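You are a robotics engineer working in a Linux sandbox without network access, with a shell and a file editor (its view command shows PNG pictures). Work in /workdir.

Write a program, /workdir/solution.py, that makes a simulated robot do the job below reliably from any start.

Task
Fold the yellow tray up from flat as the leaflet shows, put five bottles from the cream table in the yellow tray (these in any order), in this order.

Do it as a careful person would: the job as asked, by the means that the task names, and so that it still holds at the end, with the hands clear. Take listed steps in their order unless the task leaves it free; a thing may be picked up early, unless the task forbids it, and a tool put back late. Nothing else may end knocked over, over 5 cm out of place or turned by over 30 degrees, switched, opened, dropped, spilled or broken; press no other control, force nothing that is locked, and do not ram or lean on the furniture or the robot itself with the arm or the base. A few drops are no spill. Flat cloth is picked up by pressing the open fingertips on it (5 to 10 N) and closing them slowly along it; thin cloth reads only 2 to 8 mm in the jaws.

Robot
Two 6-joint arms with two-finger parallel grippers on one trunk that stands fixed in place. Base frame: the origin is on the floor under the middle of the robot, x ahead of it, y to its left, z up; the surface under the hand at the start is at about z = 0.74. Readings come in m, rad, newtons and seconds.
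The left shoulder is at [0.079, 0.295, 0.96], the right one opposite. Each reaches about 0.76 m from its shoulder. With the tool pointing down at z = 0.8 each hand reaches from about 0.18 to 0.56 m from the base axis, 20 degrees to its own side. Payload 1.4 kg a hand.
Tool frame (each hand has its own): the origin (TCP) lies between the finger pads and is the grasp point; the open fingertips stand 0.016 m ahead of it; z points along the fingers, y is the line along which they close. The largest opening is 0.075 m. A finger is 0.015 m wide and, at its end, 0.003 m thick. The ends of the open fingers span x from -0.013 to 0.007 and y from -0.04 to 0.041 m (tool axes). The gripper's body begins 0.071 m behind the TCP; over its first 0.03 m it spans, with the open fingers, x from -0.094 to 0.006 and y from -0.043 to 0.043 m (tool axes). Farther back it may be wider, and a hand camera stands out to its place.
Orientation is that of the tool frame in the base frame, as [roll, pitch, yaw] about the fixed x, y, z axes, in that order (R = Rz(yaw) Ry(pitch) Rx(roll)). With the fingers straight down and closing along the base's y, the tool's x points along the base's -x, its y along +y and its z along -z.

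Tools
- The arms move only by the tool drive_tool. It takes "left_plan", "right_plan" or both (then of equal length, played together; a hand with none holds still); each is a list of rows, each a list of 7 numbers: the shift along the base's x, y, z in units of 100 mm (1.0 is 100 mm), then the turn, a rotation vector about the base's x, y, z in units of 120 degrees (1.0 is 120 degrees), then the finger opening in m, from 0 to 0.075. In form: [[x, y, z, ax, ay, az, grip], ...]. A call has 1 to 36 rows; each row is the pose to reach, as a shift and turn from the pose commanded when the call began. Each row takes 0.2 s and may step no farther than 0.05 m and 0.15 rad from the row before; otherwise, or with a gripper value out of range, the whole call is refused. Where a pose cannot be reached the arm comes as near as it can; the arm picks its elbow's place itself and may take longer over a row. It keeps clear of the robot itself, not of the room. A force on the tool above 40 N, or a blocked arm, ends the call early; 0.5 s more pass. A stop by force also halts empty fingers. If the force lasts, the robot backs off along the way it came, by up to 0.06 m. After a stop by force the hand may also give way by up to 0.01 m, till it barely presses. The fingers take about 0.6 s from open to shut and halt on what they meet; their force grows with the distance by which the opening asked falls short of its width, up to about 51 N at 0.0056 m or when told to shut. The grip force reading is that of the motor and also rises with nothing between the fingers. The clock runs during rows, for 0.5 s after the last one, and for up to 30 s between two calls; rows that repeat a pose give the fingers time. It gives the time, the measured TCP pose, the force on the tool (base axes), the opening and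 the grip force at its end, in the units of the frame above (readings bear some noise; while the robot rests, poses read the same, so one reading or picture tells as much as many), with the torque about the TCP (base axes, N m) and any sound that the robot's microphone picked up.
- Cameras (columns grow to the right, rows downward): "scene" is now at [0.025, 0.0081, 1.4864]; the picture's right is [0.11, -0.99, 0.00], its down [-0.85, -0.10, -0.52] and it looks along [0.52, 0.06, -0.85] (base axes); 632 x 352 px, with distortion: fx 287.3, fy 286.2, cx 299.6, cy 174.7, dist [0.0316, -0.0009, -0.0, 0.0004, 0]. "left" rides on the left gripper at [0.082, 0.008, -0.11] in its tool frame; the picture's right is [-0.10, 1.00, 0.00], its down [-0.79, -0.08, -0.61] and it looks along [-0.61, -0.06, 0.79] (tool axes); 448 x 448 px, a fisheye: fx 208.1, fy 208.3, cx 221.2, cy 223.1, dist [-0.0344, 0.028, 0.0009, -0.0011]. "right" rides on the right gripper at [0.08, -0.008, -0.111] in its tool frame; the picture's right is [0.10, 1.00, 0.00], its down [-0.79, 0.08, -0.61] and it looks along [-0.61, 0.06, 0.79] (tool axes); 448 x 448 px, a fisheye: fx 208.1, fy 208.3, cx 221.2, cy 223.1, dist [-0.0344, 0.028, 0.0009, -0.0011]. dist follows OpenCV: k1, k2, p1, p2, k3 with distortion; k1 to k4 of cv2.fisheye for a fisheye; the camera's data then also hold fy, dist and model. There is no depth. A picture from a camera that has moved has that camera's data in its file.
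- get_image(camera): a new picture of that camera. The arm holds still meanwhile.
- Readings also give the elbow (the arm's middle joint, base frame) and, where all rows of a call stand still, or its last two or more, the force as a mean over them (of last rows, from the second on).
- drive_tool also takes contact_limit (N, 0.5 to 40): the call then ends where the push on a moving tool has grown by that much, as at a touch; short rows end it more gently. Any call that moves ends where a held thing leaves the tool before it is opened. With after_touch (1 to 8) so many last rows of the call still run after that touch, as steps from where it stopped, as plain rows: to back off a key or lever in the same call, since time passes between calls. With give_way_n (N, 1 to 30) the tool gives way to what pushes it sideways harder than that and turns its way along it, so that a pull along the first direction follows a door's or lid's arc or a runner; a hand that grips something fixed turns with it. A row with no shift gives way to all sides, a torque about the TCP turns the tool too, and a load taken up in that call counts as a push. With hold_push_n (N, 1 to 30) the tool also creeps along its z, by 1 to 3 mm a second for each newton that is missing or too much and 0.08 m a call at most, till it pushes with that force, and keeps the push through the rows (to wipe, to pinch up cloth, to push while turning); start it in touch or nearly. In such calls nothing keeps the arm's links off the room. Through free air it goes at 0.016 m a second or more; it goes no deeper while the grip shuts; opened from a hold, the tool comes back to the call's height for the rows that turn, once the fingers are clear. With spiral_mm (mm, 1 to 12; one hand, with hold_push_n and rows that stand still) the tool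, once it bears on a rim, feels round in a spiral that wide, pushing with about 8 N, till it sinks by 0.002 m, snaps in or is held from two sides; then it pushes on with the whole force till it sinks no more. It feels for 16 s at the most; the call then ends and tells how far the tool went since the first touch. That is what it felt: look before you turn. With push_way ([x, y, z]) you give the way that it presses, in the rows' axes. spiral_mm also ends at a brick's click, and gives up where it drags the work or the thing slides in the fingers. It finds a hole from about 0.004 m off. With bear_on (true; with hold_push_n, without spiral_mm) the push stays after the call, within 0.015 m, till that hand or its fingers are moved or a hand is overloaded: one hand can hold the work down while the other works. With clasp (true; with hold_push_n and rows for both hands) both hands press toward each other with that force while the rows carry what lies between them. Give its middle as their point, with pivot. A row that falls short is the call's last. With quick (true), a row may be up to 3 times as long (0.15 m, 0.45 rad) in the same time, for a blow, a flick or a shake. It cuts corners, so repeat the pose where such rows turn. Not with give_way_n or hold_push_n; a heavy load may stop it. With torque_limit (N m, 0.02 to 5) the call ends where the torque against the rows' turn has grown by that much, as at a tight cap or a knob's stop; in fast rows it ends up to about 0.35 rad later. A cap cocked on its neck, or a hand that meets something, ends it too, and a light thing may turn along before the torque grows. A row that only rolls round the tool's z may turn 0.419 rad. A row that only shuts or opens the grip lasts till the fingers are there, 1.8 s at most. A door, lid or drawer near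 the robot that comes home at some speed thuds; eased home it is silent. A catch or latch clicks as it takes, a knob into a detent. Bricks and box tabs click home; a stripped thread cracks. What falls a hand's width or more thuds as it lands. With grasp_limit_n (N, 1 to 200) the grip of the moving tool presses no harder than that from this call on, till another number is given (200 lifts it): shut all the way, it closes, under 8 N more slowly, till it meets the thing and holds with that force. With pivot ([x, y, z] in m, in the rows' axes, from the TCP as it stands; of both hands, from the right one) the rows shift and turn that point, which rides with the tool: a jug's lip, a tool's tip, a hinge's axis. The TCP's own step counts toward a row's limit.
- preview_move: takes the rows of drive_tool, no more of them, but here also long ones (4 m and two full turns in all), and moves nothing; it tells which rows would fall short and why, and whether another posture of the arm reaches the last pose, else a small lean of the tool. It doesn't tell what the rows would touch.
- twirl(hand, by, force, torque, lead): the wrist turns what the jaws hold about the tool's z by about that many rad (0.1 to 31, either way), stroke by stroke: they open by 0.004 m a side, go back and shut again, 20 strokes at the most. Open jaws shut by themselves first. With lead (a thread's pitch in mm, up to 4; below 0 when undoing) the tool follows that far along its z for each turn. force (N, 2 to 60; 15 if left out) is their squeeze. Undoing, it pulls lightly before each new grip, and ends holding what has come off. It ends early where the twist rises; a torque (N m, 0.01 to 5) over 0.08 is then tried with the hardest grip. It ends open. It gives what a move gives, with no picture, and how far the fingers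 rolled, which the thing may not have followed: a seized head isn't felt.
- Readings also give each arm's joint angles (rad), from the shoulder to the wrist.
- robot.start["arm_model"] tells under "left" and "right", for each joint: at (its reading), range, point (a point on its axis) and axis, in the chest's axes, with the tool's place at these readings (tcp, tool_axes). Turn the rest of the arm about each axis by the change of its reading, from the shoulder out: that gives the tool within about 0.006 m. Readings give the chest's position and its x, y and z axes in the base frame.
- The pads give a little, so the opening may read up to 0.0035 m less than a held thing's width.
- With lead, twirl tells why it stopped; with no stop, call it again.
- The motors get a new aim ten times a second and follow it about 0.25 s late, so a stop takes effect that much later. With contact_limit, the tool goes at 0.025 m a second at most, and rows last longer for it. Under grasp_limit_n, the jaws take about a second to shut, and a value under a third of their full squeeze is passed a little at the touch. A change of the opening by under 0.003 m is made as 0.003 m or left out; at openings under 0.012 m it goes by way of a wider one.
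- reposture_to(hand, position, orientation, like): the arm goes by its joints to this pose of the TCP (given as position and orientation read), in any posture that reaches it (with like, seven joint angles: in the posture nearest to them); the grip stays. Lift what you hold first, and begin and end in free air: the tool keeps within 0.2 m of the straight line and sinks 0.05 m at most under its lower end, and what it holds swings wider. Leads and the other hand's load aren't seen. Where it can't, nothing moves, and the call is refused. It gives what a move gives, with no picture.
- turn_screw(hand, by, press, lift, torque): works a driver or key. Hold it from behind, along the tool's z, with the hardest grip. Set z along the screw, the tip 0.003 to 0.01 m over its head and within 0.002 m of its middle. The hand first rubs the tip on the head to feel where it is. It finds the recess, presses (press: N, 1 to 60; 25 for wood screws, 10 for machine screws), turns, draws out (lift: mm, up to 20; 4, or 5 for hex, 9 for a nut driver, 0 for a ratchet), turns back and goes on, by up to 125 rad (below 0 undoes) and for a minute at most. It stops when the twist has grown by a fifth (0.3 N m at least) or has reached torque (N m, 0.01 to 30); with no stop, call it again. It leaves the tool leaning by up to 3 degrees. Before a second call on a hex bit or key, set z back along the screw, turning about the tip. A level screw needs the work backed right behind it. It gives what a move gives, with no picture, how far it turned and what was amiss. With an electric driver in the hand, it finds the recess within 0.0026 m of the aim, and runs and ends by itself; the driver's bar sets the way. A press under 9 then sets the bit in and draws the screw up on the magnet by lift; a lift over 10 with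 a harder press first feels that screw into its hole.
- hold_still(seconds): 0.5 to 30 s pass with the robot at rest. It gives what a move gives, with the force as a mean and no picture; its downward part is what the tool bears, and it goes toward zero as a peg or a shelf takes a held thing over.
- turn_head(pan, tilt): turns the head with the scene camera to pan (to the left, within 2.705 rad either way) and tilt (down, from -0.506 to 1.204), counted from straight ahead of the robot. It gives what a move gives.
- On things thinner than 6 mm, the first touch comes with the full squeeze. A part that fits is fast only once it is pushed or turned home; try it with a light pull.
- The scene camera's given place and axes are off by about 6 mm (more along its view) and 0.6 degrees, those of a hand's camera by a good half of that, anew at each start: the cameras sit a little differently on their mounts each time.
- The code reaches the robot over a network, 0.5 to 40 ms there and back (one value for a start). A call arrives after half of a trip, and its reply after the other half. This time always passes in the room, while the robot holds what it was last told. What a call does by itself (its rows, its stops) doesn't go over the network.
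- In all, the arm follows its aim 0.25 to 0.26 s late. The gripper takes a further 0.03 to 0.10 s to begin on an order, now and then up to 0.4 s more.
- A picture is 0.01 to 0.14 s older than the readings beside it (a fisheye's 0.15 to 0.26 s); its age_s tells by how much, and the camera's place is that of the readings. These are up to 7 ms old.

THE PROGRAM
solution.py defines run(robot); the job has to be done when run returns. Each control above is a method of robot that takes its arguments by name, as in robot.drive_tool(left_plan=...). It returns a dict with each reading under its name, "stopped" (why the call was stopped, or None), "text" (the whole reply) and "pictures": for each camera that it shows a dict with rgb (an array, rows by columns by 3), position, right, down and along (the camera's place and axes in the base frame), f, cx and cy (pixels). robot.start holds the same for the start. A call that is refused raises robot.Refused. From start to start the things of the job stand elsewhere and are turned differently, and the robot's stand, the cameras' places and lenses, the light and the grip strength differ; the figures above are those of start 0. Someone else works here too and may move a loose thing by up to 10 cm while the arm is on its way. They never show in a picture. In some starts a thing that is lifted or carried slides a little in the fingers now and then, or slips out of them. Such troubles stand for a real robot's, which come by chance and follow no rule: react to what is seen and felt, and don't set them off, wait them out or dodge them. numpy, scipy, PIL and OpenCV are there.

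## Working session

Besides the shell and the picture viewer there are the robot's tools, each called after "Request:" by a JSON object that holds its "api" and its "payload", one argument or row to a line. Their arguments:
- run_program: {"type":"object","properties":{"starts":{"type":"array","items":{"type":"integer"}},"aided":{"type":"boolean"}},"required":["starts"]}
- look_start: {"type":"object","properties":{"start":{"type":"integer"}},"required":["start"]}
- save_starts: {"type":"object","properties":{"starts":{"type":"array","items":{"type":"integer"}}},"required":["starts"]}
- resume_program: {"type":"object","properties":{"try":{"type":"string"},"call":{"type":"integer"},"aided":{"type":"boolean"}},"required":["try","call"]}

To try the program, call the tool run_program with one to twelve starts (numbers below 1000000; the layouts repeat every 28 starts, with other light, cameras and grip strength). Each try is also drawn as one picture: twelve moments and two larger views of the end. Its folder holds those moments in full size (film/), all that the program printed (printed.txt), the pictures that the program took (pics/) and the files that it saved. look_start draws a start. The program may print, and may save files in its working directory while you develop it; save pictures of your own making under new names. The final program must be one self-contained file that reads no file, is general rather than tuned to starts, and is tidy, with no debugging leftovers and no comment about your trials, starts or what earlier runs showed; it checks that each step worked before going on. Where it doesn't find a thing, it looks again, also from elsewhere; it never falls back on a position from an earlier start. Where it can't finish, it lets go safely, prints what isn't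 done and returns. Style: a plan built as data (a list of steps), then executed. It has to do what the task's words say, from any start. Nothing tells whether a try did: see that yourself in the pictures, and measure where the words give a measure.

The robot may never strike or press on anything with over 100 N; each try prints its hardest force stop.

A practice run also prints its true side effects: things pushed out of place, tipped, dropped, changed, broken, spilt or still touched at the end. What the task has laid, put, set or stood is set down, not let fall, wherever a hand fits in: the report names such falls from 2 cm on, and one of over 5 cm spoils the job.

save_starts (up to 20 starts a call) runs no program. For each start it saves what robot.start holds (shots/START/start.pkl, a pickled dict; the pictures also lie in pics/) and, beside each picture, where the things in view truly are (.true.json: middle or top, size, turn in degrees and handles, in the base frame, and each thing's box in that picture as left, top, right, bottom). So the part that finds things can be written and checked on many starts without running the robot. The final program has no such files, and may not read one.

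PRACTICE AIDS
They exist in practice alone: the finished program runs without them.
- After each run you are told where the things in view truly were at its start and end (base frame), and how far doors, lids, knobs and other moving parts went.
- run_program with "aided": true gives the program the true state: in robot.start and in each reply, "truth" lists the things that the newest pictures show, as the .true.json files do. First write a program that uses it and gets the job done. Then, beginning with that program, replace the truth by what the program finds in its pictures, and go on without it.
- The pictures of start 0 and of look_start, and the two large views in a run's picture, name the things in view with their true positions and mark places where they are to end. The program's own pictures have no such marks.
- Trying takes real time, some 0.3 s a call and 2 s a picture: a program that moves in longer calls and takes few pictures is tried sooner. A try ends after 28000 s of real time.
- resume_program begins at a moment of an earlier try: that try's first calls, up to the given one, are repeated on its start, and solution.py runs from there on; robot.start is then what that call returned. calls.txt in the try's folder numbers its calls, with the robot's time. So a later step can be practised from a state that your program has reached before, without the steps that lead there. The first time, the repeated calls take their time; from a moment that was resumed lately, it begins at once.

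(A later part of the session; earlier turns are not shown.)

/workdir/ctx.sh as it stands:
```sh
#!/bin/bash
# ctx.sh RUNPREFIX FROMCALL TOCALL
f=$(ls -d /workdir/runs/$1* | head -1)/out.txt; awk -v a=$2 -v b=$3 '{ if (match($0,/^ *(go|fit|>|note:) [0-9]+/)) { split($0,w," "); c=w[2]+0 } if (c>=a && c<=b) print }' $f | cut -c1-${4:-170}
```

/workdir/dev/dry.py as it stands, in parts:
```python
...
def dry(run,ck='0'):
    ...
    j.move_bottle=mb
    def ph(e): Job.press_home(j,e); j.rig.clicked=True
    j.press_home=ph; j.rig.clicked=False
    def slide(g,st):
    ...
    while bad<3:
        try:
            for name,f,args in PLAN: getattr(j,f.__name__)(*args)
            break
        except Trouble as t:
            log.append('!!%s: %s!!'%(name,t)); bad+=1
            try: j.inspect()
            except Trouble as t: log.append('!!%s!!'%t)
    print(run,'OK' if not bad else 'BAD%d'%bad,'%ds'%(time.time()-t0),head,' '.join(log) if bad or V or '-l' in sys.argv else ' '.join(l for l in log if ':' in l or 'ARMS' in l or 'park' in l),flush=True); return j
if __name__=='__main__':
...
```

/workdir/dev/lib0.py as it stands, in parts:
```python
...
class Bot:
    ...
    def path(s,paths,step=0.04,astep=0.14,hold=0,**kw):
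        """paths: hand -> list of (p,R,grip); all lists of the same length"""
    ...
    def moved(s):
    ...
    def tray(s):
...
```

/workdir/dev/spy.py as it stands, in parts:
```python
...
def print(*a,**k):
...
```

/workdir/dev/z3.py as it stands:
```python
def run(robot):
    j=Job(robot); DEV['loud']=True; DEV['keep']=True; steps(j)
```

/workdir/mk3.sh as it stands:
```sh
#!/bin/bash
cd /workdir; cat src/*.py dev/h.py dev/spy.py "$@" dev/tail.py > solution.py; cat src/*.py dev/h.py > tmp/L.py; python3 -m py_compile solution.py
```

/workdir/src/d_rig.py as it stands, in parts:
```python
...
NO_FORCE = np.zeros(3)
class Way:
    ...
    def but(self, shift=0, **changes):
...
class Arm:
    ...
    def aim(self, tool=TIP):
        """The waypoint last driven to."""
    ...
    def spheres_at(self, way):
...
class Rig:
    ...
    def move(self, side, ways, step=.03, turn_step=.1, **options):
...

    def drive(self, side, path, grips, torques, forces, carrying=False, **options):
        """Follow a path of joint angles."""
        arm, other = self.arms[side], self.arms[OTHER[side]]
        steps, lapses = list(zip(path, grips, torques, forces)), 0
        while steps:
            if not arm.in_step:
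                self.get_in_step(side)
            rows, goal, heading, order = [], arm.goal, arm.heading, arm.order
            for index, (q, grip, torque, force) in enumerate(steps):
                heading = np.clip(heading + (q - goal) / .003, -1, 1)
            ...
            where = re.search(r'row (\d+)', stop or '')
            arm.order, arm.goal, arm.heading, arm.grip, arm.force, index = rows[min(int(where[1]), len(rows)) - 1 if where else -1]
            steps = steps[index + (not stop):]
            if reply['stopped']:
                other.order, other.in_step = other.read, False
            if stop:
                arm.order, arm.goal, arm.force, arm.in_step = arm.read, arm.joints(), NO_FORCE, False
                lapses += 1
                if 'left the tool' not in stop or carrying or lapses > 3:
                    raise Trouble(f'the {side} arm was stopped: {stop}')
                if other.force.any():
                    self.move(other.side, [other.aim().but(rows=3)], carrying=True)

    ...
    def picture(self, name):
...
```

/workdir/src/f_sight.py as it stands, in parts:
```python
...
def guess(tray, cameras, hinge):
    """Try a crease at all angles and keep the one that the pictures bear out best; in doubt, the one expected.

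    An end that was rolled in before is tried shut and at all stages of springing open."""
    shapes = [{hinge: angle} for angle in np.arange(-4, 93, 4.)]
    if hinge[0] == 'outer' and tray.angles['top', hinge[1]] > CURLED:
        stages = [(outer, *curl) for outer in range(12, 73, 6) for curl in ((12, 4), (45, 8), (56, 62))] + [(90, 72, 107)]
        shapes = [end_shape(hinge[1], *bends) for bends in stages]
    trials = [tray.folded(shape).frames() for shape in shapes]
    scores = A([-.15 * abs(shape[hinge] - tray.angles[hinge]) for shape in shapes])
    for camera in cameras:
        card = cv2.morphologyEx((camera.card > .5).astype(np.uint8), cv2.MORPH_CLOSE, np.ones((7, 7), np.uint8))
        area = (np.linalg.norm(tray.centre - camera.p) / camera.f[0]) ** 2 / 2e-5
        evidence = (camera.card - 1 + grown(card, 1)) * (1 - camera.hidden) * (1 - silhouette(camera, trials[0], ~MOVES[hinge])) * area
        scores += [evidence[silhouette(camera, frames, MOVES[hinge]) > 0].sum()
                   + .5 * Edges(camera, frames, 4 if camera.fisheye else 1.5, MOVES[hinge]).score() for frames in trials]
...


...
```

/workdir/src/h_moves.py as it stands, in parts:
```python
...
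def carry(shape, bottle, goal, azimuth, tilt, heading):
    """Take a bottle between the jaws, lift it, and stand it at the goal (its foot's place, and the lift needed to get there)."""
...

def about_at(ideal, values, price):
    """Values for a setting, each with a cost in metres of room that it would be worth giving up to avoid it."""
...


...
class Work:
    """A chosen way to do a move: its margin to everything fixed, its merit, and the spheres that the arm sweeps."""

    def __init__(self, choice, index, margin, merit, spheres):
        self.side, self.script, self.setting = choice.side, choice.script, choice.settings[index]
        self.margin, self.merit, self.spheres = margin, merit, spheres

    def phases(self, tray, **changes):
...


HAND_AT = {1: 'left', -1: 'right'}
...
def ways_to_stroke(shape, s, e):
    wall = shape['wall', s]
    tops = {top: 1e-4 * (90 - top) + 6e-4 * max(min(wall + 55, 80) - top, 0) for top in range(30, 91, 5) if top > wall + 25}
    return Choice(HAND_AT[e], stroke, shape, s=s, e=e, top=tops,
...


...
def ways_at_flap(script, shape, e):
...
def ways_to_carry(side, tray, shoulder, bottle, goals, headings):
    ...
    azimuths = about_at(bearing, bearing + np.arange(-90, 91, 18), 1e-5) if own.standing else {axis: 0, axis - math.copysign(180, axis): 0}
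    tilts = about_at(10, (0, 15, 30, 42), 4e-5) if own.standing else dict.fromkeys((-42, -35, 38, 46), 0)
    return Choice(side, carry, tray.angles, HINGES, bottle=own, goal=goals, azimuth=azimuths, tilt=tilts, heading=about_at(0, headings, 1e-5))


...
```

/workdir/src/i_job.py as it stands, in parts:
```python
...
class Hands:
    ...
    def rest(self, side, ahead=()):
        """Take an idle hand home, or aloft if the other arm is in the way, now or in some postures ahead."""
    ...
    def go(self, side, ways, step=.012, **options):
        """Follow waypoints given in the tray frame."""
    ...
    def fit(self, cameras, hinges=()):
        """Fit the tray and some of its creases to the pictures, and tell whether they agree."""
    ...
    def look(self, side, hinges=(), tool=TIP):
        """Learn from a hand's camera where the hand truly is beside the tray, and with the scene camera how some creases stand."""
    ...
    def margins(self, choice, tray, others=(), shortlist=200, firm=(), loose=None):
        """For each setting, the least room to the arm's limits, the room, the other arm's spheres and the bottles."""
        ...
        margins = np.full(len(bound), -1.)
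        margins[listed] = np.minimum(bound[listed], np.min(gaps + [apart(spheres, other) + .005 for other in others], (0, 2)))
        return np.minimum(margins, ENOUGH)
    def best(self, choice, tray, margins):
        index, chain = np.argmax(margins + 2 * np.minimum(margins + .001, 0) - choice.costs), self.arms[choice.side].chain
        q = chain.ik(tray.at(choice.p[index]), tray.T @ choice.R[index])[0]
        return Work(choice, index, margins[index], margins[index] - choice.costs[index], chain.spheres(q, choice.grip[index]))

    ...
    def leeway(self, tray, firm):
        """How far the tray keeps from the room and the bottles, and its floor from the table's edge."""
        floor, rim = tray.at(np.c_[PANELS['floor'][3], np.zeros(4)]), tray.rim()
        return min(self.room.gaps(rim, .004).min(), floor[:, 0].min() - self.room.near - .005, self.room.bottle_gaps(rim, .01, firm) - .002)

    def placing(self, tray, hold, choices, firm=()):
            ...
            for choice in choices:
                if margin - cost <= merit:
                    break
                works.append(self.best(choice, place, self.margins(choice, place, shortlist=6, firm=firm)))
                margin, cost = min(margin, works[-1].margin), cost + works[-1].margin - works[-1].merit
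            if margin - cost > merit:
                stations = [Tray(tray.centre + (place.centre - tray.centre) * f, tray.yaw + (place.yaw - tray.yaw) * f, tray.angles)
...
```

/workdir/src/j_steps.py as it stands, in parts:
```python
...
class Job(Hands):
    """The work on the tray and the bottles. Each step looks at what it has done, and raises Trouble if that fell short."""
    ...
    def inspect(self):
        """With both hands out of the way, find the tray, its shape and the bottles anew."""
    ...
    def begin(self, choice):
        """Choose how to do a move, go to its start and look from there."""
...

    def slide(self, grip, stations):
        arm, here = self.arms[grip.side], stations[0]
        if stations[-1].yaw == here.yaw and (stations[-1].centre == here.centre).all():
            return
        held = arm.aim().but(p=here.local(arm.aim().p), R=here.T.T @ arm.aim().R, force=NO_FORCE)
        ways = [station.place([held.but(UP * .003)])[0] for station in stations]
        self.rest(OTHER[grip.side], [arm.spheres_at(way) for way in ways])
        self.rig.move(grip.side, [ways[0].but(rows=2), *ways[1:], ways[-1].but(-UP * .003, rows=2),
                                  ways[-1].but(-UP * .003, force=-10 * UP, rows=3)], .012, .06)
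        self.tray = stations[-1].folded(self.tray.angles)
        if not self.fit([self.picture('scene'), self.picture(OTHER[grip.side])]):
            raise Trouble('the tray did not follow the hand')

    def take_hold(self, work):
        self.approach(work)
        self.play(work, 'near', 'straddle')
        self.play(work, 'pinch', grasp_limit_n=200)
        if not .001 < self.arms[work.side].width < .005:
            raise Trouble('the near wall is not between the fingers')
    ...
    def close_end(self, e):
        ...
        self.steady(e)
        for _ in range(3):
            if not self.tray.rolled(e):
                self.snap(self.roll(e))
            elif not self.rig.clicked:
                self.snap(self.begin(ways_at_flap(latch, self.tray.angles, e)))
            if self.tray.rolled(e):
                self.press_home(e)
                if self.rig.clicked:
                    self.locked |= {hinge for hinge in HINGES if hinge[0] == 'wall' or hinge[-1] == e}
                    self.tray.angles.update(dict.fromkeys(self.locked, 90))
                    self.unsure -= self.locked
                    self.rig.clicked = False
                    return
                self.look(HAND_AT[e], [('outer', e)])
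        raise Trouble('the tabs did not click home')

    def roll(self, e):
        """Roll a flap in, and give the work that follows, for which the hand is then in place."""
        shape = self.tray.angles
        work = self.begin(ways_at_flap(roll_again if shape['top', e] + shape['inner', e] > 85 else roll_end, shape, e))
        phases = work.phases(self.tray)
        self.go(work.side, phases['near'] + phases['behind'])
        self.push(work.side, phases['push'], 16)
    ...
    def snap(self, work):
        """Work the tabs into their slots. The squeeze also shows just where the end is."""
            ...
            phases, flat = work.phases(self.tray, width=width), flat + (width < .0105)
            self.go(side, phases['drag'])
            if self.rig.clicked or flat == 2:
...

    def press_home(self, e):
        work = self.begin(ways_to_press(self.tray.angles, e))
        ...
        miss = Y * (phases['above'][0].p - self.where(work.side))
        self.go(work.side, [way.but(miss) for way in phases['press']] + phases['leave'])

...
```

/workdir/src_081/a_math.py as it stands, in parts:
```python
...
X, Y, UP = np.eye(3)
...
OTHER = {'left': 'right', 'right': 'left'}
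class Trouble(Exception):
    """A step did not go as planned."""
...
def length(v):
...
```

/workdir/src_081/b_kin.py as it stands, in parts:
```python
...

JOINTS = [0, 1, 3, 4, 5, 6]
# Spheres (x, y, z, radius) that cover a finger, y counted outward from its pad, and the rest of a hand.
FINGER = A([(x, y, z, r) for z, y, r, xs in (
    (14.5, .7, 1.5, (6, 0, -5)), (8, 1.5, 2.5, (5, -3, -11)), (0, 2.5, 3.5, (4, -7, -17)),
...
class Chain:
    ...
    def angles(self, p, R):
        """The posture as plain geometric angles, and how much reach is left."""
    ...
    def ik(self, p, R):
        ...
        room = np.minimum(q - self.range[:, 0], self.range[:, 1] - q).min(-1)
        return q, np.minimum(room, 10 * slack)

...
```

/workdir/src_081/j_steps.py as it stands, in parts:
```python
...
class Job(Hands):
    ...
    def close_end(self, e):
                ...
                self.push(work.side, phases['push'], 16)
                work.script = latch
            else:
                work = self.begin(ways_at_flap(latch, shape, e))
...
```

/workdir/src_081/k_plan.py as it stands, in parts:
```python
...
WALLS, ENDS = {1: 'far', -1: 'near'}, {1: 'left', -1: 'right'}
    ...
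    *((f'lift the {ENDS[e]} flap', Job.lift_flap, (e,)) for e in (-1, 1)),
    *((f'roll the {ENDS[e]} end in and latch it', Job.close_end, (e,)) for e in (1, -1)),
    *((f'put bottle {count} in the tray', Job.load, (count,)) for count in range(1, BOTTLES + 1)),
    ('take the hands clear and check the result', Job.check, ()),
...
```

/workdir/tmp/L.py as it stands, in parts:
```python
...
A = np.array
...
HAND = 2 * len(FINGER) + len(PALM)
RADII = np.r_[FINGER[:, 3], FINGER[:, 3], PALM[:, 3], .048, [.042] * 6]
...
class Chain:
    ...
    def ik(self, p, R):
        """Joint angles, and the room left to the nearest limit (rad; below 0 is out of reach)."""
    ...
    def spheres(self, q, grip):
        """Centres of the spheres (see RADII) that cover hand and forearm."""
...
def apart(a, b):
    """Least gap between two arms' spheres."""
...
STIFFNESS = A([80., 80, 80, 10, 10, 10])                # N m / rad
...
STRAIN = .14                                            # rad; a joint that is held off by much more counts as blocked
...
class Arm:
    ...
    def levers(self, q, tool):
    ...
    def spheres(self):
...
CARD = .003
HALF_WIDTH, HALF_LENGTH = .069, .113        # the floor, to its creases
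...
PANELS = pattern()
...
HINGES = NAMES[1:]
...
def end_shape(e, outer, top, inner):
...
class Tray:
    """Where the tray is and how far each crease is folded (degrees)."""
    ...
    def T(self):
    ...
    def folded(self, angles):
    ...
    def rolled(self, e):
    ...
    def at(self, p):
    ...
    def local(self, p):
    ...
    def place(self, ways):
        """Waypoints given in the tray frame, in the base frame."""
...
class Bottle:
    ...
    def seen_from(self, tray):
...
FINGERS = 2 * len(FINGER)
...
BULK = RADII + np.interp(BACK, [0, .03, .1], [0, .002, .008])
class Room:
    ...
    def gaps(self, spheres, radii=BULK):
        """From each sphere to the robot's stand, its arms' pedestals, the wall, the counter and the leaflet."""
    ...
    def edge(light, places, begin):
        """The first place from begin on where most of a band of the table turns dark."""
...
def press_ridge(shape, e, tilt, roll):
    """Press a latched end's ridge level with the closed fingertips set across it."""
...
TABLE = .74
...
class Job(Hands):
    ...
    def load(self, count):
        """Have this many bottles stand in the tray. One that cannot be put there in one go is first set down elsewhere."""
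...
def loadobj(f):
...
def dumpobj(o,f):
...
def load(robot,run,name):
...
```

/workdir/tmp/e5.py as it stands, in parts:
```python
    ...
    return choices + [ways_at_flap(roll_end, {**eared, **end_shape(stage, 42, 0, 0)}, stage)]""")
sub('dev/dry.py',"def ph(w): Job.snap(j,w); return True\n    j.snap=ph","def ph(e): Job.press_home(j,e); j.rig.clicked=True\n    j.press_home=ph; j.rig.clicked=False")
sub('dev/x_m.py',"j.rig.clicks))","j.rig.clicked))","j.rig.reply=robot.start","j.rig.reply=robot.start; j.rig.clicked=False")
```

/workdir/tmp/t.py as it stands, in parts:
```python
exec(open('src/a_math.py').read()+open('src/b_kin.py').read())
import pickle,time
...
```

```bash
cd /workdir; cat > tmp/a.py <<'E'
exec(open('/workdir/dev/u.py').read())
class R:
    class Refused(Exception): pass
for x,tilt in(('293',30),('310',20)):
    j=load(R(),'091_start31','10'); d=loadobj(f'runs/091_start31/x_{x}.pkl'); j.tray=d['tray']; j.room=d['room']; j.arms=j.rig.arms=d['arms']
    l,r=j.arms['left'],j.arms['right']
    for name,o in (('actual',l.spheres()),('read',l.chain.spheres(l.read,l.grip)),('order',l.chain.spheres(l.order,l.grip))):
        for ph,ws in press_ridge(j.tray.angles,-1,tilt,90).items():
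            w=j.tray.place(ws)[min(1,len(ws)-1)]; q=r.chain.ik(w.tcp,w.R)[0]; give=r.levers(q,w.tool)@w.force/STIFFNESS; give/=max(abs(give).max()/STRAIN,1)
            a=r.chain.spheres(q-r.offset+give,0); D=np.linalg.norm(a[:,None]-o,axis=2)-RADII-RADII[:,None]; k=np.unravel_index(D.argmin(),D.shape)
            print(x,name,ph,'true %.3f'%apart(r.chain.spheres(q,0),l.spheres()),'cmd %.3f'%D.min(),k,'of',HAND,len(RADII))
print(l.offset,r.offset,l.order-l.read)
E
python3 tmp/a.py; ./ctx.sh 091_start24 255 270 170
```

```text
293 actual near true 0.013 cmd 0.002 (np.int64(18), np.int64(45)) of 54 61
293 actual above true 0.005 cmd -0.005 (np.int64(46), np.int64(44)) of 54 61
293 actual press true 0.005 cmd -0.009 (np.int64(54), np.int64(44)) of 54 61
293 actual leave true 0.017 cmd 0.007 (np.int64(18), np.int64(45)) of 54 61
293 read near true 0.013 cmd 0.004 (np.int64(18), np.int64(45)) of 54 61
293 read above true 0.005 cmd -0.003 (np.int64(46), np.int64(44)) of 54 61
293 read press true 0.005 cmd -0.009 (np.int64(54), np.int64(44)) of 54 61
293 read leave true 0.017 cmd 0.009 (np.int64(18), np.int64(45)) of 54 61
293 order near true 0.013 cmd 0.011 (np.int64(18), np.int64(45)) of 54 61
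293 order above true 0.005 cmd -0.002 (np.int64(18), np.int64(45)) of 54 61
293 order press true 0.005 cmd -0.001 (np.int64(54), np.int64(44)) of 54 61
293 order leave true 0.017 cmd 0.016 (np.int64(54), np.int64(56)) of 54 61
310 actual near true 0.016 cmd 0.007 (np.int64(18), np.int64(45)) of 54 61
310 actual above true 0.009 cmd -0.001 (np.int64(46), np.int64(45)) of 54 61
310 actual press true 0.008 cmd -0.018 (np.int64(54), np.int64(45)) of 54 61
310 actual leave true 0.020 cmd 0.010 (np.int64(54), np.int64(56)) of 54 61
310 read near true 0.016 cmd 0.010 (np.int64(18), np.int64(46)) of 54 61
310 read above true 0.009 cmd 0.001 (np.int64(46), np.int64(45)) of 54 61
310 read press true 0.008 cmd -0.016 (np.int64(54), np.int64(45)) of 54 61
310 read leave true 0.020 cmd 0.014 (np.int64(54), np.int64(56)) of 54 61
310 order near true 0.016 cmd 0.011 (np.int64(54), np.int64(56)) of 54 61
310 order above true 0.009 cmd 0.002 (np.int64(18), np.int64(46)) of 54 61
310 order press true 0.008 cmd -0.009 (np.int64(54), np.int64(45)) of 54 61
310 order leave true 0.020 cmd 0.008 (np.int64(54), np.int64(56)) of 54 61
[ 0.0237 -0.0095  0.0037 -0.0313  0.0078 -0.0045] [-0.0483 -0.0069  0.0135  0.033  -0.0369  0.031 ] [ 0.0096  0.0447  0.013  -0.0442  0.0096  0.0037]
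   go 255 lag [ 0.3 -1.6 -1.4] f [ 0.5  1.2 -3.9] w 0.0567 e++=92 o+=85 t+=86
   go 256 lag [ 0.4 -0.8 -0. ] f [ 0.3  1.5 -3.1] w 0.0567 e++=89 o+=83 t+=93
   go 257 lag [ 0.2 -2.2  3.8] f [ 0.3  1.8 -2.8] w 0.0567 t+=91 i+=22
   go 258 lag [ 0.2 -1.7  4.3] f [ 0.5  2.  -4. ] w 0.0483 t+=86 i+=35
   go 259 lag [-0.1  3.3 -5.7] f [ 0.1  1.6 -2.5] w 0.0388 o+=88 t+=97 i+=46
   go 260 lag [ 0.2  4.  -2.8] f [-0.   1.  -2.1] w 0.0255 i+=55
   go 261 lag [0.1 0.7 4.5] f [ 0.5 -0.2 -2.1] w 0.0339 i+=49
   go 262 lag [ 0.2 -1.5  4.2] f [ 0.7  0.4 -3.2] w 0.0088 o+=90 t+=68 i+=112
   note: 263 ['heard: click, click']
   go 263 lag [-2.6  3.6 -7.2] f [-0.2 -0.6  1.8] w 0.0133 t+=82 i+=99
   go 264 lag [-1.4  1.4 -4.8] f [ 0.1 -0.3  0. ] w 0.0304 
 > 264 left press_ridge {'tilt': 0.0, 'roll': -60} m8
  fit 266 OK [[81, 57]] moved [-0.6  1.9] 0.6  | 
   go 267 lag [-0.2 -3.4  0.9] f [-0.   0.4  0.5] w 0.0 
   note: 268 ['the right forearm leant on something, up to 4 N']
   go 268 lag [ -4.7  -0.5 -11.1] f [ 0.1 -0.3  5.7] w 0.0 t+=94 i+=85
CHECKPOINT 10 call 268
## 11 roll the right end in and latch it t=716.6
```

```bash
cd /workdir && cp -r src src_091 && cat > tmp/e.py <<'E'
import sys; sys.path.insert(0,'dev'); from ed import *
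sub('src/b_kin.py','''np.minimum(room, 10 * slack)''','''np.minimum(room, 10 * (slack - SLACK))''',
'''JOINTS = [0, 1, 3, 4, 5, 6]
''','''JOINTS = [0, 1, 3, 4, 5, 6]
SLACK = .007            # reach left unused: with a straight elbow the joints' friction reads as a great force
''')
sub('src/h_moves.py','''def about_at(''','''def worth(margin):
    """Room that is lacking counts for more than room to spare."""
    return margin + 3 * np.minimum(margin + .001, 0)


def about_at(''',
'''    """A chosen way to do a move: its margin to everything fixed, its merit, and the spheres that the arm sweeps."""

    def __init__(self, choice, index, margin, merit, spheres):
        self.side, self.script, self.setting = choice.side, choice.script, choice.settings[index]
        self.margin, self.merit, self.spheres = margin, merit, spheres
''','''    """A chosen way to do a move: its margin to everything fixed, its cost, and the spheres that the arm sweeps."""

    def __init__(self, choice, index, margin, spheres):
        self.side, self.script, self.setting, self.cost = choice.side, choice.script, choice.settings[index], choice.costs[index]
        self.margin, self.merit, self.spheres = margin, worth(margin) - self.cost, spheres
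''')
sub('src/i_job.py','''np.argmax(margins + 2 * np.minimum(margins + .001, 0) - choice.costs)''','''np.argmax(worth(margins) - choice.costs)''',
'''margins[index], margins[index] - choice.costs[index], chain''','''margins[index], chain''',
'''apart(spheres, other) + .005''','''apart(spheres, other) - .005''',
'''and its floor from the table's edge."""
        floor, rim = tray.at(np.c_[PANELS['floor'][3], np.zeros(4)]), tray.rim()
''','''and where its floor is pressed on from the table's edge."""
        floor, rim = tray.at([(v, e * u, 0) for v, u in ((-HALF_WIDTH, .075), (-.04, HALF_LENGTH)) for e in (1, -1)]), tray.rim()
''',
'''                if margin - cost <= merit:''','''                if worth(margin) - cost <= merit:''',
'''cost + works[-1].margin - works[-1].merit''','''cost + works[-1].cost''',
'''            if margin - cost > merit:''','''            if worth(margin) - cost > merit:''')
sub('src/f_sight.py','''        stages = [(outer, *curl) for outer in range(12, 73, 6) for curl in ((12, 4), (45, 8), (56, 62))] + [(90, 72, 107)]
        shapes = [end_shape(hinge[1], *bends) for bends in stages]
''','''        shapes = [end_shape(hinge[1], outer, *curl) for outer in range(12, 73, 6) for curl in ((12, 4), (45, 8), (56, 62))]
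        shapes.append({**end_shape(hinge[1], 90, 72, 107), ('wall', 1): 88, ('wall', -1): 89})
''')
sub('src/d_rig.py','''    def drive(self, side, path, grips, torques, forces, carrying=False, **options):
        """Follow a path of joint angles."""''','''    def drive(self, side, path, grips, torques, forces, carrying=False, pressing=False, **options):
        """Follow a path of joint angles. A press that is stopped by force has been hard enough, and is wound up."""''',
'''                if 'left the tool' not in stop or carrying or lapses > 3:
''','''                if pressing and 'force' in stop and lapses == 1:
                    steps = steps[-1:]
                elif 'left the tool' not in stop or carrying or lapses > 3:
''')
cut('src/j_steps.py','''    def slide(self''','''    def take_hold(''','''    def slide(self, grip, stations):
        """Slide the tray along some stations, and once more if the pictures show it off the last."""
        arm, goal = self.arms[grip.side], stations[-1]
        for _ in range(2):
            here = stations[0]
            if length(goal.centre - here.centre) < .006 and abs(goal.yaw - here.yaw) < 3:
                return
            held = arm.aim().but(p=here.local(arm.aim().p), R=here.T.T @ arm.aim().R, force=NO_FORCE)
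            ways = [station.place([held.but(UP * .003)])[0] for station in stations]
            self.rest(OTHER[grip.side], [arm.spheres_at(way) for way in ways])
            self.rig.move(grip.side, [ways[0].but(rows=2), *ways[1:], ways[-1].but(-UP * .003, rows=2),
                                      ways[-1].but(-UP * .003, force=-10 * UP, rows=3)], .012, .06)
            self.tray = goal.folded(self.tray.angles)
            if not self.fit([self.picture('scene'), self.picture(OTHER[grip.side])]):
                raise Trouble('the tray did not follow the hand')
            stations = [self.tray, goal]

''')
cut('src/j_steps.py','''        for _ in range(3):
            if not self.tray.rolled(e):''','''    def roll(self''','''        for _ in range(3):
            self.snap(self.begin(ways_at_flap(latch, self.tray.angles, e)) if self.tray.rolled(e) else self.roll(e))
            if self.tray.rolled(e) and not self.rig.clicked:
                self.press_down(e)
            if self.rig.clicked:
                self.locked |= {hinge for hinge in HINGES if hinge[0] == 'wall' or hinge[-1] == e}
                self.tray.angles.update({**dict.fromkeys(self.locked - set(end_shape(-e, 0, 0, 0)), 90), **end_shape(e, 90, 82, 97)})
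                self.unsure -= self.locked
                self.rig.clicked = False
                return
            self.look(HAND_AT[e], [('outer', e)])
        raise Trouble('the tabs did not click home')

    def level_end(self, e):
        """Press a latched end down, so that its tabs sit deep in their slots."""
        if self.tray.angles['top', e] < 90:
            if self.hold:
                self.inspect()
            self.press_down(e)
            self.tray.angles.update(end_shape(e, 90, 90, 90))

''')
sub('src/j_steps.py','''    def press_home(self, e):''','''    def press_down(self, e):''',
'''        self.go(work.side, [way.but(miss) for way in phases['press']] + phases['leave'])''',
'''        self.go(work.side, [way.but(miss) for way in phases['press']], pressing=True)
        self.go(work.side, phases['leave'])''',
'''self.go(side, phases['drag'])''','''self.go(side, phases['drag'], pressing=True)''')
sub('src/k_plan.py','''    *((f'roll the {ENDS[e]} end in and latch it', Job.close_end, (e,)) for e in (1, -1)),
''','''    ('roll the left end in and latch it', Job.close_end, (1,)),
    ('press the left end level', Job.level_end, (1,)),
    ('roll the right end in and latch it', Job.close_end, (-1,)),
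    ('press the right end level', Job.level_end, (-1,)),
''')
E
python3 tmp/e.py; cat src/a_math.py | grep -n "def length" -A3; grep -n "clicked" src/*.py
```

```text
68:def length(v):
69-    return np.sqrt(dot(v, v))
70-
71-
src/d_rig.py:99:        self.reply, self.clicked, self.scene = robot.start, False, None
src/d_rig.py:106:        self.clicked |= 'click' in reply['text']
src/j_steps.py:307:            if self.tray.rolled(e) and not self.rig.clicked:
src/j_steps.py:309:            if self.rig.clicked:
src/j_steps.py:313:                self.rig.clicked = False
src/j_steps.py:333:        work.script, self.rig.clicked = latch, False
src/j_steps.py:348:            if self.rig.clicked or flat == 2:
src/j_steps.py:351:        if not self.rig.clicked:
```

```bash
cd /workdir && cat > tmp/e.py <<'E'
import sys; sys.path.insert(0,'dev'); from ed import *
cut('src/j_steps.py','''        for _ in range(3):
            self.snap(self.begin(ways_at_flap(latch''','''    def level_end(self''','''        self.rig.clicked = False
        try:
            for _ in range(3):
                self.snap(self.begin(ways_at_flap(latch, self.tray.angles, e)) if self.tray.rolled(e) else self.roll(e))
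                if self.is_ajar(e):
                    self.press_down(e)
                    self.is_ajar(e)
                if self.rig.clicked:
                    return
            raise Trouble('the tabs did not click home')
        finally:
            if self.rig.clicked:
                held = {hinge for hinge in HINGES if hinge[0] == 'wall' or hinge[-1] == e}
                self.tray.angles.update({**dict.fromkeys(held, 90), **end_shape(e, 90, 82, 97)})
                self.locked, self.unsure = self.locked | held, self.unsure - held

    def is_ajar(self, e):
        """Whether an end has neither clicked nor, as the cameras show it, sprung open."""
        if self.rig.clicked:
            return False
        self.look(HAND_AT[e], [('outer', e)])
        return self.tray.rolled(e)

''')
sub('src/j_steps.py','''        work.script, self.rig.clicked = latch, False
''','''        work.script = latch
''','''        if not self.rig.clicked:
            self.look(side, [('outer', work.setting['e'])])
''','')
sub('dev/dry.py','''    def ph(e): Job.press_home(j,e); j.rig.clicked=True
    j.press_home=ph; j.rig.clicked=False''','''    def ph(w): Job.snap(j,w); j.rig.clicked=True
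    j.snap=ph; j.rig.clicked=False''')
E
python3 tmp/e.py; ./mk3.sh dev/z3.py; sed -n 296,365p src/j_steps.py; ls -d runs/*/ck_0.pkl | sed 's/.*start//; s/\/.*//' | awk '{print $1%28}' | sort -n | uniq | tr '\n' ' '
cat > dryall.sh <<'E'
#!/bin/bash
# dryall.sh [layouts...] : dry runs in two processes -> tmp/dry_[01].txt
cd /workdir; cp tmp/L.py tmp/Ldry.py
python3 - "$@" <<'P' > tmp/drylist.txt
import glob,os,sys
rs=sorted(glob.glob('/workdir/runs/*/ck_0.pkl'),key=lambda s:int(s.split('/')[-2].split('_')[0])); d={int(r.split('start')[1].split('/')[0])%28:r.split('/')[-2] for r in rs}
for k in ([int(a) for a in sys.argv[1:]] or sorted(d)): print(d[k])
P
export OMP_NUM_THREADS=1 OPENBLAS_NUM_THREADS=1
for k in 0 1; do python3 dev/dry.py $(awk "NR%2==$k" tmp/drylist.txt) > tmp/dry_$k.txt 2>&1 & done; wait
E
chmod +x dryall.sh; (./dryall.sh 27 26 24 3 21 16 0 1 2 4 5 6 7 8 9 10 11 12 13 14 15 17 18 19 20 22 23 25 > /dev/null 2>&1 &)
```

```text
        self.look(work.side, [('outer', e)])
        if self.tray.angles['outer', e] <= LIFTED:
            raise Trouble('the end flap stayed down')

    def close_end(self, e):
        """Roll the flap over the ears and click its tabs into the floor."""
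        if ('inner', e) in self.locked:
            return
        self.steady(e)
        self.rig.clicked = False
        try:
            for _ in range(3):
                self.snap(self.begin(ways_at_flap(latch, self.tray.angles, e)) if self.tray.rolled(e) else self.roll(e))
                if self.is_ajar(e):
                    self.press_down(e)
                    self.is_ajar(e)
                if self.rig.clicked:
                    return
            raise Trouble('the tabs did not click home')
        finally:
            if self.rig.clicked:
                held = {hinge for hinge in HINGES if hinge[0] == 'wall' or hinge[-1] == e}
                self.tray.angles.update({**dict.fromkeys(held, 90), **end_shape(e, 90, 82, 97)})
                self.locked, self.unsure = self.locked | held, self.unsure - held

    def is_ajar(self, e):
        """Whether an end has neither clicked nor, as the cameras show it, sprung open."""
        if self.rig.clicked:
            return False
        self.look(HAND_AT[e], [('outer', e)])
        return self.tray.rolled(e)

    def level_end(self, e):
        """Press a latched end down, so that its tabs sit deep in their slots."""
        if self.tray.angles['top', e] < 90:
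            if self.hold:
                self.inspect()
            self.press_down(e)
            self.tray.angles.update(end_shape(e, 90, 90, 90))

    def roll(self, e):
        """Roll a flap in, and give the work that follows, for which the hand is then in place."""
        shape = self.tray.angles
        work = self.begin(ways_at_flap(roll_again if shape['top', e] + shape['inner', e] > 85 else roll_end, shape, e))
        phases = work.phases(self.tray)
        self.go(work.side, phases['near'] + phases['behind'])
        self.push(work.side, phases['push'], 16)
        work.script = latch
        return work

    def snap(self, work):
        """Work the tabs into their slots. The squeeze also shows just where the end is."""
        side, flat = work.side, 0
        self.play(work, 'straddle')
        for _ in range(4):
            self.play(work, 'squeeze', grasp_limit_n=200)
            width = self.arms[side].width
            if not .006 < width < .02:
                raise Trouble('the end is not between the fingers')
            self.tray.centre = self.tray.at(Y * (self.where(side) - work.phases(self.tray)['squeeze'][0].p))
            phases, flat = work.phases(self.tray, width=width), flat + (width < .0105)
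            self.go(side, phases['drag'], pressing=True)
            if self.rig.clicked or flat == 2:
                break
        self.go(side, phases['leave'])

    def press_down(self, e):
        work = self.begin(ways_to_press(self.tray.angles, e))
        self.play(work, 'near', 'above')
        phases = work.phases(self.tray)
0 1 2 3 4 5 6 7 8 9 10 11 12 13 14 15 16 17 18 19 20 21 22 23 24 25 26 27 
```

```bash
cd /workdir; cat > dev/moved.py <<'E'
# true bottle moves that the program did not make: moved.py 'NNN_*'
import pickle,glob,sys,re,numpy as np
for d in sorted(glob.glob('/workdir/runs/'+sys.argv[1])):
    known=[]; out=[]; txt=open(d+'/out.txt').read(); mine=[int(c) for c in re.findall(r' > (\d+) \w+ carry',txt)]; last=0; tr=None
    for f in sorted(glob.glob(d+'/x_*.pkl')):
        x=pickle.load(open(f,'rb')); c=int(f[-7:-4]); new=[]
        for b in x['bottles']:
            p=np.array(b['centre'])
            if all(np.linalg.norm(p-k)>.008 for k in known): known.append(p); new.append(p.round(3).tolist())
        if new and last: out.append('%d:%s'%(c,new))
        out+=['(carry %d)'%m for m in mine if last<=m<c and last] if 0 else []
        last=c
    print(d[-12:],'carries',mine,' '.join(out)[:600])
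E
python3 dev/moved.py '091_*'
```

```text
/091_start24 carries [72, 316, 324, 333, 341, 350, 357] 82:[[0.62, 0.424, 0.778]] 322:[[0.488, 0.174, 0.85]] 331:[[0.483, 0.176, 0.781], [0.472, 0.055, 0.845]] 339:[[0.475, 0.054, 0.781], [0.518, 0.042, 0.833]] 348:[[0.536, 0.168, 0.846], [0.532, 0.041, 0.781]] 363:[[0.537, 0.18, 0.781], [0.506, 0.113, 0.875]] 369:[[0.507, 0.114, 0.781]]
/091_start27 carries [] 
/091_start28 carries [36] 46:[[0.385, 0.375, 0.778]]
/091_start29 carries [36, 43, 146, 281, 289, 298, 307, 315, 323] 54:[[0.315, 0.468, 0.778], [0.443, -0.133, 0.778]] 156:[[0.623, -0.165, 0.778]] 287:[[0.386, 0.18, 0.847]] 296:[[0.385, 0.181, 0.781], [0.403, 0.054, 0.844]] 305:[[0.403, 0.056, 0.781], [0.419, 0.115, 0.876]] 313:[[0.417, 0.118, 0.781], [0.436, 0.184, 0.85]] 329:[[0.448, 0.064, 0.842], [0.437, 0.184, 0.781]] 335:[[0.455, 0.061, 0.781]]
/091_start30 carries [73, 186] 83:[[0.65, 0.373, 0.778]] 196:[[0.649, 0.391, 0.778]]
/091_start31 carries [37, 44, 188, 195] 54:[[0.354, 0.494, 0.778], [0.431, 0.498, 0.778]] 206:[[0.273, 0.428, 0.778], [0.537, 0.358, 0.778]]
/091_start32 carries [74, 81, 88, 164, 171, 178, 332, 340, 349, 358, 367] 100:[[0.321, 0.435, 0.778], [0.401, 0.437, 0.778], [0.429, -0.12, 0.778]] 188:[[0.57, -0.213, 0.778], [0.352, -0.156, 0.778], [0.652, -0.192, 0.778]] 338:[[0.411, 0.138, 0.847]] 347:[[0.408, 0.141, 0.781], [0.422, 0.014, 0.845]] 356:[[0.438, 0.072, 0.875], [0.421, 0.013, 0.781]] 365:[[0.44, 0.077, 0.781], [0.473, 0.017, 0.845]] 373:[[0.475, 0.015, 0.781], [0.455, 0.138, 0.843]] 379:[[0.461, 0.147, 0.781]]
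/091_start33 carries [96, 103, 319, 327, 336, 344, 354, 362, 369] 114:[[0.339, 0.436, 0.778], [0.497, -0.124, 0.778]] 325:[[0.412, 0.245, 0.85]] 334:[[0.407, 0.246, 0.781], [0.39, 0.121, 0.842]] 342:[[0.438, 0.114, 0.842], [0.391, 0.12, 0.781]] 352:[[0.443, 0.115, 0.781], [0.45, 0.242, 0.847]] 377:[[0.456, 0.247, 0.781], [0.419, 0.187, 0.882]] 383:[[0.425, 0.186, 0.781]]
/091_start34 carries [78, 85, 157] 95:[[0.355, 0.385, 0.778], [0.633, 0.364, 0.778]] 167:[[0.467, -0.207, 0.778]]
/091_start35 carries [170, 177, 285, 293, 302, 311, 320, 327] 188:[[0.555, 0.236, 0.778], [0.56, 0.437, 0.778]] 291:[[0.383, 0.215, 0.849]] 300:[[0.377, 0.215, 0.781], [0.356, 0.09, 0.843]] 309:[[0.362, 0.085, 0.781], [0.41, 0.08, 0.843]] 318:[[0.425, 0.21, 0.847], [0.412, 0.083, 0.781]] 333:[[0.433, 0.214, 0.781], [0.393, 0.152, 0.873]] 339:[[0.396, 0.151, 0.781]]
/091_start47 carries [36, 80, 87, 94, 294, 302, 311, 319, 328, 335] 46:[[0.361, -0.238, 0.778]] 104:[[0.327, 0.338, 0.778], [0.604, 0.157, 0.778], [0.632, 0.295, 0.778]] 300:[[0.436, 0.104, 0.85]] 309:[[0.44, -0.016, 0.847], [0.432, 0.105, 0.781]] 317:[[0.441, -0.019, 0.781], [0.493, -0.019, 0.844]] 326:[[0.476, 0.11, 0.848], [0.495, -0.019, 0.781]] 341:[[0.48, 0.114, 0.781], [0.46, 0.046, 0.873]] 347:[[0.461, 0.046, 0.781]]
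/091_start54 carries [36, 80, 87, 95] 46:[[0.446, 0.489, 0.778]] 106:[[0.409, 0.487, 0.778], [0.382, -0.168, 0.778], [0.63, 0.494, 0.778]]
```

```bash
cd /workdir; sleep 560; cat tmp/dry_0.txt tmp/dry_1.txt | cut -c1-420
```

```text
091_start54 BAD3 112s (0.52 0.18 9) parklt15 pi fl st75 | parkrt15 parklt15 cl (0.45 0.23 18) fl st55 st85 ov140 | parklt30 parklt15 cl (0.45 0.20 18) fo fo | parkrt15 cl (0.43 0.13 -18) fo fo ra | cl (0.43 0.13 -18) ra ro | pr cl (0.43 0.13 -18) ro | pr Brt15 Blt42 Brt15 Blt42:0 !!put bottle 5 in the tray: no way was found to move a bottle!! | !!put bottle 5 in the tray: no way was found to move a bottle!! | !!put b
091_start31 OK 62s (0.42 0.18 -25) parklt30 parklt30 parkrt15 parkrt30 Brt30:-3
084_start16 OK 152s (0.47 0.26 -4) parklt15 parklt0 parklt30 ov140:1 parkrt15 parklt15 parklt42 Blt30:-3
091_start29 OK 58s (0.40 0.15 -16) parklt15 parkrt15
091_start32 OK 67s (0.42 0.14 -7) parklt15 parklt15 parklt30 ov143:0 parkrt15 parkrt42 parklt30 Brt30:-1
091_start34 OK 80s (0.49 0.14 -26) parklt0 cl:3 ov143:3 Blt30:-1
091_start27 BAD3 115s (0.52 0.02 -15) pi fl st80 | parklt42 parkrt15 cl:0 (0.48 -0.02 6) fl st35:0 st45 st50 st55 st60 st60 st60 st60 !!crease the far wall: the wall does not stay up!! | parklt42 parklt42 cl:-1 (0.48 0.09 18) st90:0 ov140 (0.48 0.05 18) fo fo | cl (0.48 0.05 -18) fo fo ra | cl (0.48 0.05 -18) ra ro | pr cl (0.48 0.05 -18) ro | pr Brt15 Blt42 Blt30:0 Blt42:0 !!put bottle 5 in the tray: no way was foun
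091_start24 OK 65s (0.45 0.12 -12) parklt42 cl:0 ov143:0 parklt42 Blt15:2
084_start21 OK 119s (0.52 0.03 20) Blt15:-3
091_start28 OK 55s (0.45 0.11 27) parklt15 Blt30:-2
091_start30 OK 60s (0.45 0.08 9) parklt30 parklt30 parklt42 cl:1 Blt30:-2
091_start33 OK 59s (0.38 0.14 2) st50:3 parklt15 parklt42 Blt42:0 parkrt42:2 parkrt0 Blt30:-3
091_start35 OK 69s (0.37 0.15 -12) Brt30:-2
```

```bash
cd /workdir; cat > tmp/e.py <<'E'
import sys; sys.path.insert(0,'dev'); from ed import *
sub('src/h_moves.py','''6e-4 * max(min(wall + 55, 80) - top, 0)''','''8e-4 * max(min(35 + 1.7 * wall, 80) - top, 0)''')
E
python3 tmp/e.py; ./mk3.sh dev/z3.py; cat > tmp/a.py <<'E'
exec(open('/workdir/dev/u.py').read())
class R:
    class Refused(Exception): pass
for run,near,tc in (('091_start54',(.67,.447),(.43,.13)),('091_start27',(.713,-.188),(.48,.05))):
    j=load(R(),run,'0'); r=j.room; b=min(r.bottles,key=lambda b:length(b.foot[:2]-near)); print(run,b.foot,'near %.3f left %.3f right %.3f'%(r.near,r.left,r.right),[x.foot[:2].round(2).tolist() for x in r.bottles])
    j.tray=Tray([*tc,.74],-18,dict.fromkeys(HINGES,90)); r.bottles=[b]; side='left' if b.foot[1]>0 else 'right'; chain=j.arms[side].chain
    own=b.seen_from(j.tray); bearing=math.degrees(math.atan2(*(own.foot-j.tray.local(chain.points[0]))[1::-1]))
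    for tilt in (30,42,50,56):
        row=[]
        for az in (-36,-18,0,18,36):
            ph=carry(j.tray.angles,own,(0,0,CARD,.068),bearing+az,tilt,0); ws=j.tray.place(ph['near']+ph['down']+ph['carry'][:1]); p,Rr=A([w.tcp for w in ws]),A([w.R for w in ws])
            q,room=chain.ik(p,Rr); sp=chain.spheres(q,.068)
            row.append('lim %s room %d tab %d'%((room*100).round().astype(int),r.gaps(sp).min()*1000,(sp[...,2]-TABLE-BULK)[:,FINGERS:].min()*1000))
        print(tilt,' | '.join(row))
E
python3 tmp/a.py
```

```text
091_start54 [0.6678 0.4397 0.74  ] near 0.330 left 0.573 right -0.215 [[0.4, 0.43], [0.51, 0.47], [0.43, -0.08], [0.65, -0.03], [0.67, 0.44]]
30 lim [-40 -32 -28 -40] room 53 tab 66 | lim [-27 -20 -16 -27] room 65 tab 67 | lim [-23 -15 -12 -23] room 58 tab 68 | lim [-27 -20 -16 -27] room 53 tab 67 | lim [-40 -32 -28 -40] room 55 tab 66
42 lim [ 0  7 10  0] room 35 tab 39 | lim [20 26 29 20] room 62 tab 39 | lim [26 33 36 27] room 61 tab 39 | lim [20 26 29 20] room 60 tab 39 | lim [ 0  7 10  0] room 64 tab 39
50 lim [26 31 33 26] room 27 tab 20 | lim [49 54 56 49] room 61 tab 20 | lim [57 62 64 57] room 64 tab 20 | lim [49 54 56 49] room 67 tab 20 | lim [26 31 33 26] room 71 tab 20
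56 lim [44 48 49 44] room 23 tab 5 | lim [69 73 74 70] room 60 tab 5 | lim [78 82 83 78] room 66 tab 5 | lim [69 73 74 70] room 72 tab 5 | lim [44 48 49 44] room 76 tab 5
091_start27 [ 0.7085 -0.1934  0.74  ] near 0.381 left 0.428 right -0.360 [[0.45, 0.26], [0.55, 0.32], [0.63, 0.29], [0.47, -0.24], [0.71, -0.19]]
30 lim [-73 -66 -62 -73] room 104 tab 63 | lim [-60 -53 -50 -60] room 114 tab 64 | lim [-56 -49 -45 -56] room 118 tab 64 | lim [-60 -53 -50 -60] room 95 tab 64 | lim [-73 -66 -62 -73] room 61 tab 63
42 lim [-33 -27 -24 -33] room 119 tab 38 | lim [-13  -7  -4 -13] room 112 tab 39 | lim [-7 -1  2 -7] room 123 tab 39 | lim [-13  -7  -4 -13] room 97 tab 39 | lim [-33 -27 -24 -33] room 60 tab 38
50 lim [-7 -2  0 -7] room 112 tab 20 | lim [16 21 23 16] room 124 tab 20 | lim [24 28 30 24] room 122 tab 20 | lim [16 21 23 16] room 96 tab 20 | lim [-7 -2  0 -7] room 60 tab 20
56 lim [11 15 16 11] room 120 tab 5 | lim [36 40 40 36] room 129 tab 5 | lim [45 48 49 45] room 122 tab 5 | lim [36 40 40 36] room 96 tab 5 | lim [11 15 16 11] room 60 tab 5
```

```bash
cd /workdir; cat > tmp/e.py <<'E'
import sys; sys.path.insert(0,'dev'); from ed import *
sub('src/h_moves.py','''(0, 15, 30, 42), 4e-5)''','''(0, 15, 30, 42, 51), 4e-5)''')
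sub('dev/dry.py','''    print(run,'OK' if not bad''','''    if bad: j.rig.robot=None; dumpobj({k:v for k,v in vars(j).items() if k in('tray','room','loaded','locked','zone')},'/workdir/tmp/dry_%s.pkl'%run)
    print(run,'OK' if not bad''')
E
python3 tmp/e.py; ./mk3.sh dev/z3.py; sleep 240; cat tmp/dry_0.txt tmp/dry_1.txt | cut -c1-330 | grep -v "start\(54\|27\|31\|16\|29\|32\|34\|24\|21\|28\|30\|33\|35\) "; pgrep -f dry.py | wc -l
```

```text
081_start8 OK 69s (0.45 0.02 -3) parklt15 parklt42 cl:0 st85:0 ov143:0 parklt42 Blt15:2
084_start10 OK 49s (0.44 0.21 19) Blt42:0 Blt30:-3
084_start12 OK 45s (0.44 0.17 11) Blt15:2
081_start14 OK 59s (0.53 0.08 11) parklt15 parklt42 Brt42:0 Blt42:0 parklt42 Blt15:2
084_start17 OK 47s (0.44 0.19 27) parklt15 Blt30:-1
091_start47 OK 70s (0.43 0.05 8) parkrt15 parklt15 parklt30 parklt42 cl:3 Blt30:-3
081_start9 OK 59s (0.53 0.05 22) parklt30 parklt42 parklt42 parkrt42 Brt30:-2
084_start11 OK 47s (0.45 0.02 -17) parkrt15 Blt0:-1 Brt30:-1
084_start13 OK 43s (0.48 0.14 3) parklt30 Brt30:-1 Blt30:-1
084_start15 OK 58s (0.52 0.00 2) Blt30:-2
084_start18 OK 41s (0.45 0.14 13) Blt30:-1
084_start20 BAD3 64s (0.53 0.16 4) pi fl st70 st90 | parklt15 parkrt15 parklt15 cl (0.47 0.19 18) fl st55 st80 ov140 (0.47 0.12 18) fo fo | cl (0.45 0.08 -18) fo fo ra | cl (0.45 0.08 -18) ra ro | pr cl (0.45 0.08 -18) ro | pr Blt15 Blt0 Brt15:0 parkrt42 Blt30 !!put bottle 5 in the tray: no way was found to move a bottle!! | !!p
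2
```

```bash
cd /workdir; sleep 100; cat tmp/dry_0.txt tmp/dry_1.txt | cut -c1-330 | grep "start\(22\|23\|25\) "; export OMP_NUM_THREADS=1; python3 dev/dry.py 091_start54 > tmp/d1.txt & python3 dev/dry.py 084_start20 > tmp/d2.txt; wait; cat tmp/d1.txt tmp/d2.txt | cut -c1-450
```

```text
084_start22 OK 47s (0.50 0.06 6) parklt30 parkrt15 Blt30:-1
084_start23 BAD3 41s (0.56 0.24 -26) parklt15 parklt15 parklt42 pi fl | !!crease the near wall: the left hand had no room to stroke!! | pi | !!crease the near wall: the left hand had no room to stroke!! | pi | !!crease the near wall: the left hand had no room to stroke!! |
091_start54 OK 95s (0.52 0.18 9) parklt15 parkrt15 parklt15 parklt42 parkrt51
084_start20 BAD3 90s (0.53 0.16 4) pi fl st70 st90 | parklt15 parkrt15 parklt15 cl (0.47 0.19 18) fl st55 st80 ov140 (0.47 0.12 18) fo fo | cl (0.45 0.08 -18) fo fo ra | cl (0.45 0.08 -18) ra ro | pr cl (0.45 0.08 -18) ro | pr Blt15 Blt0 Brt15:0 parkrt42 Blt30 !!put bottle 5 in the tray: no way was found to move a bottle!! | !!put bottle 5 in the tray: no way was found to move a bottle!! | !!put bottle 5 in the tray: no way was found to move a bo
```

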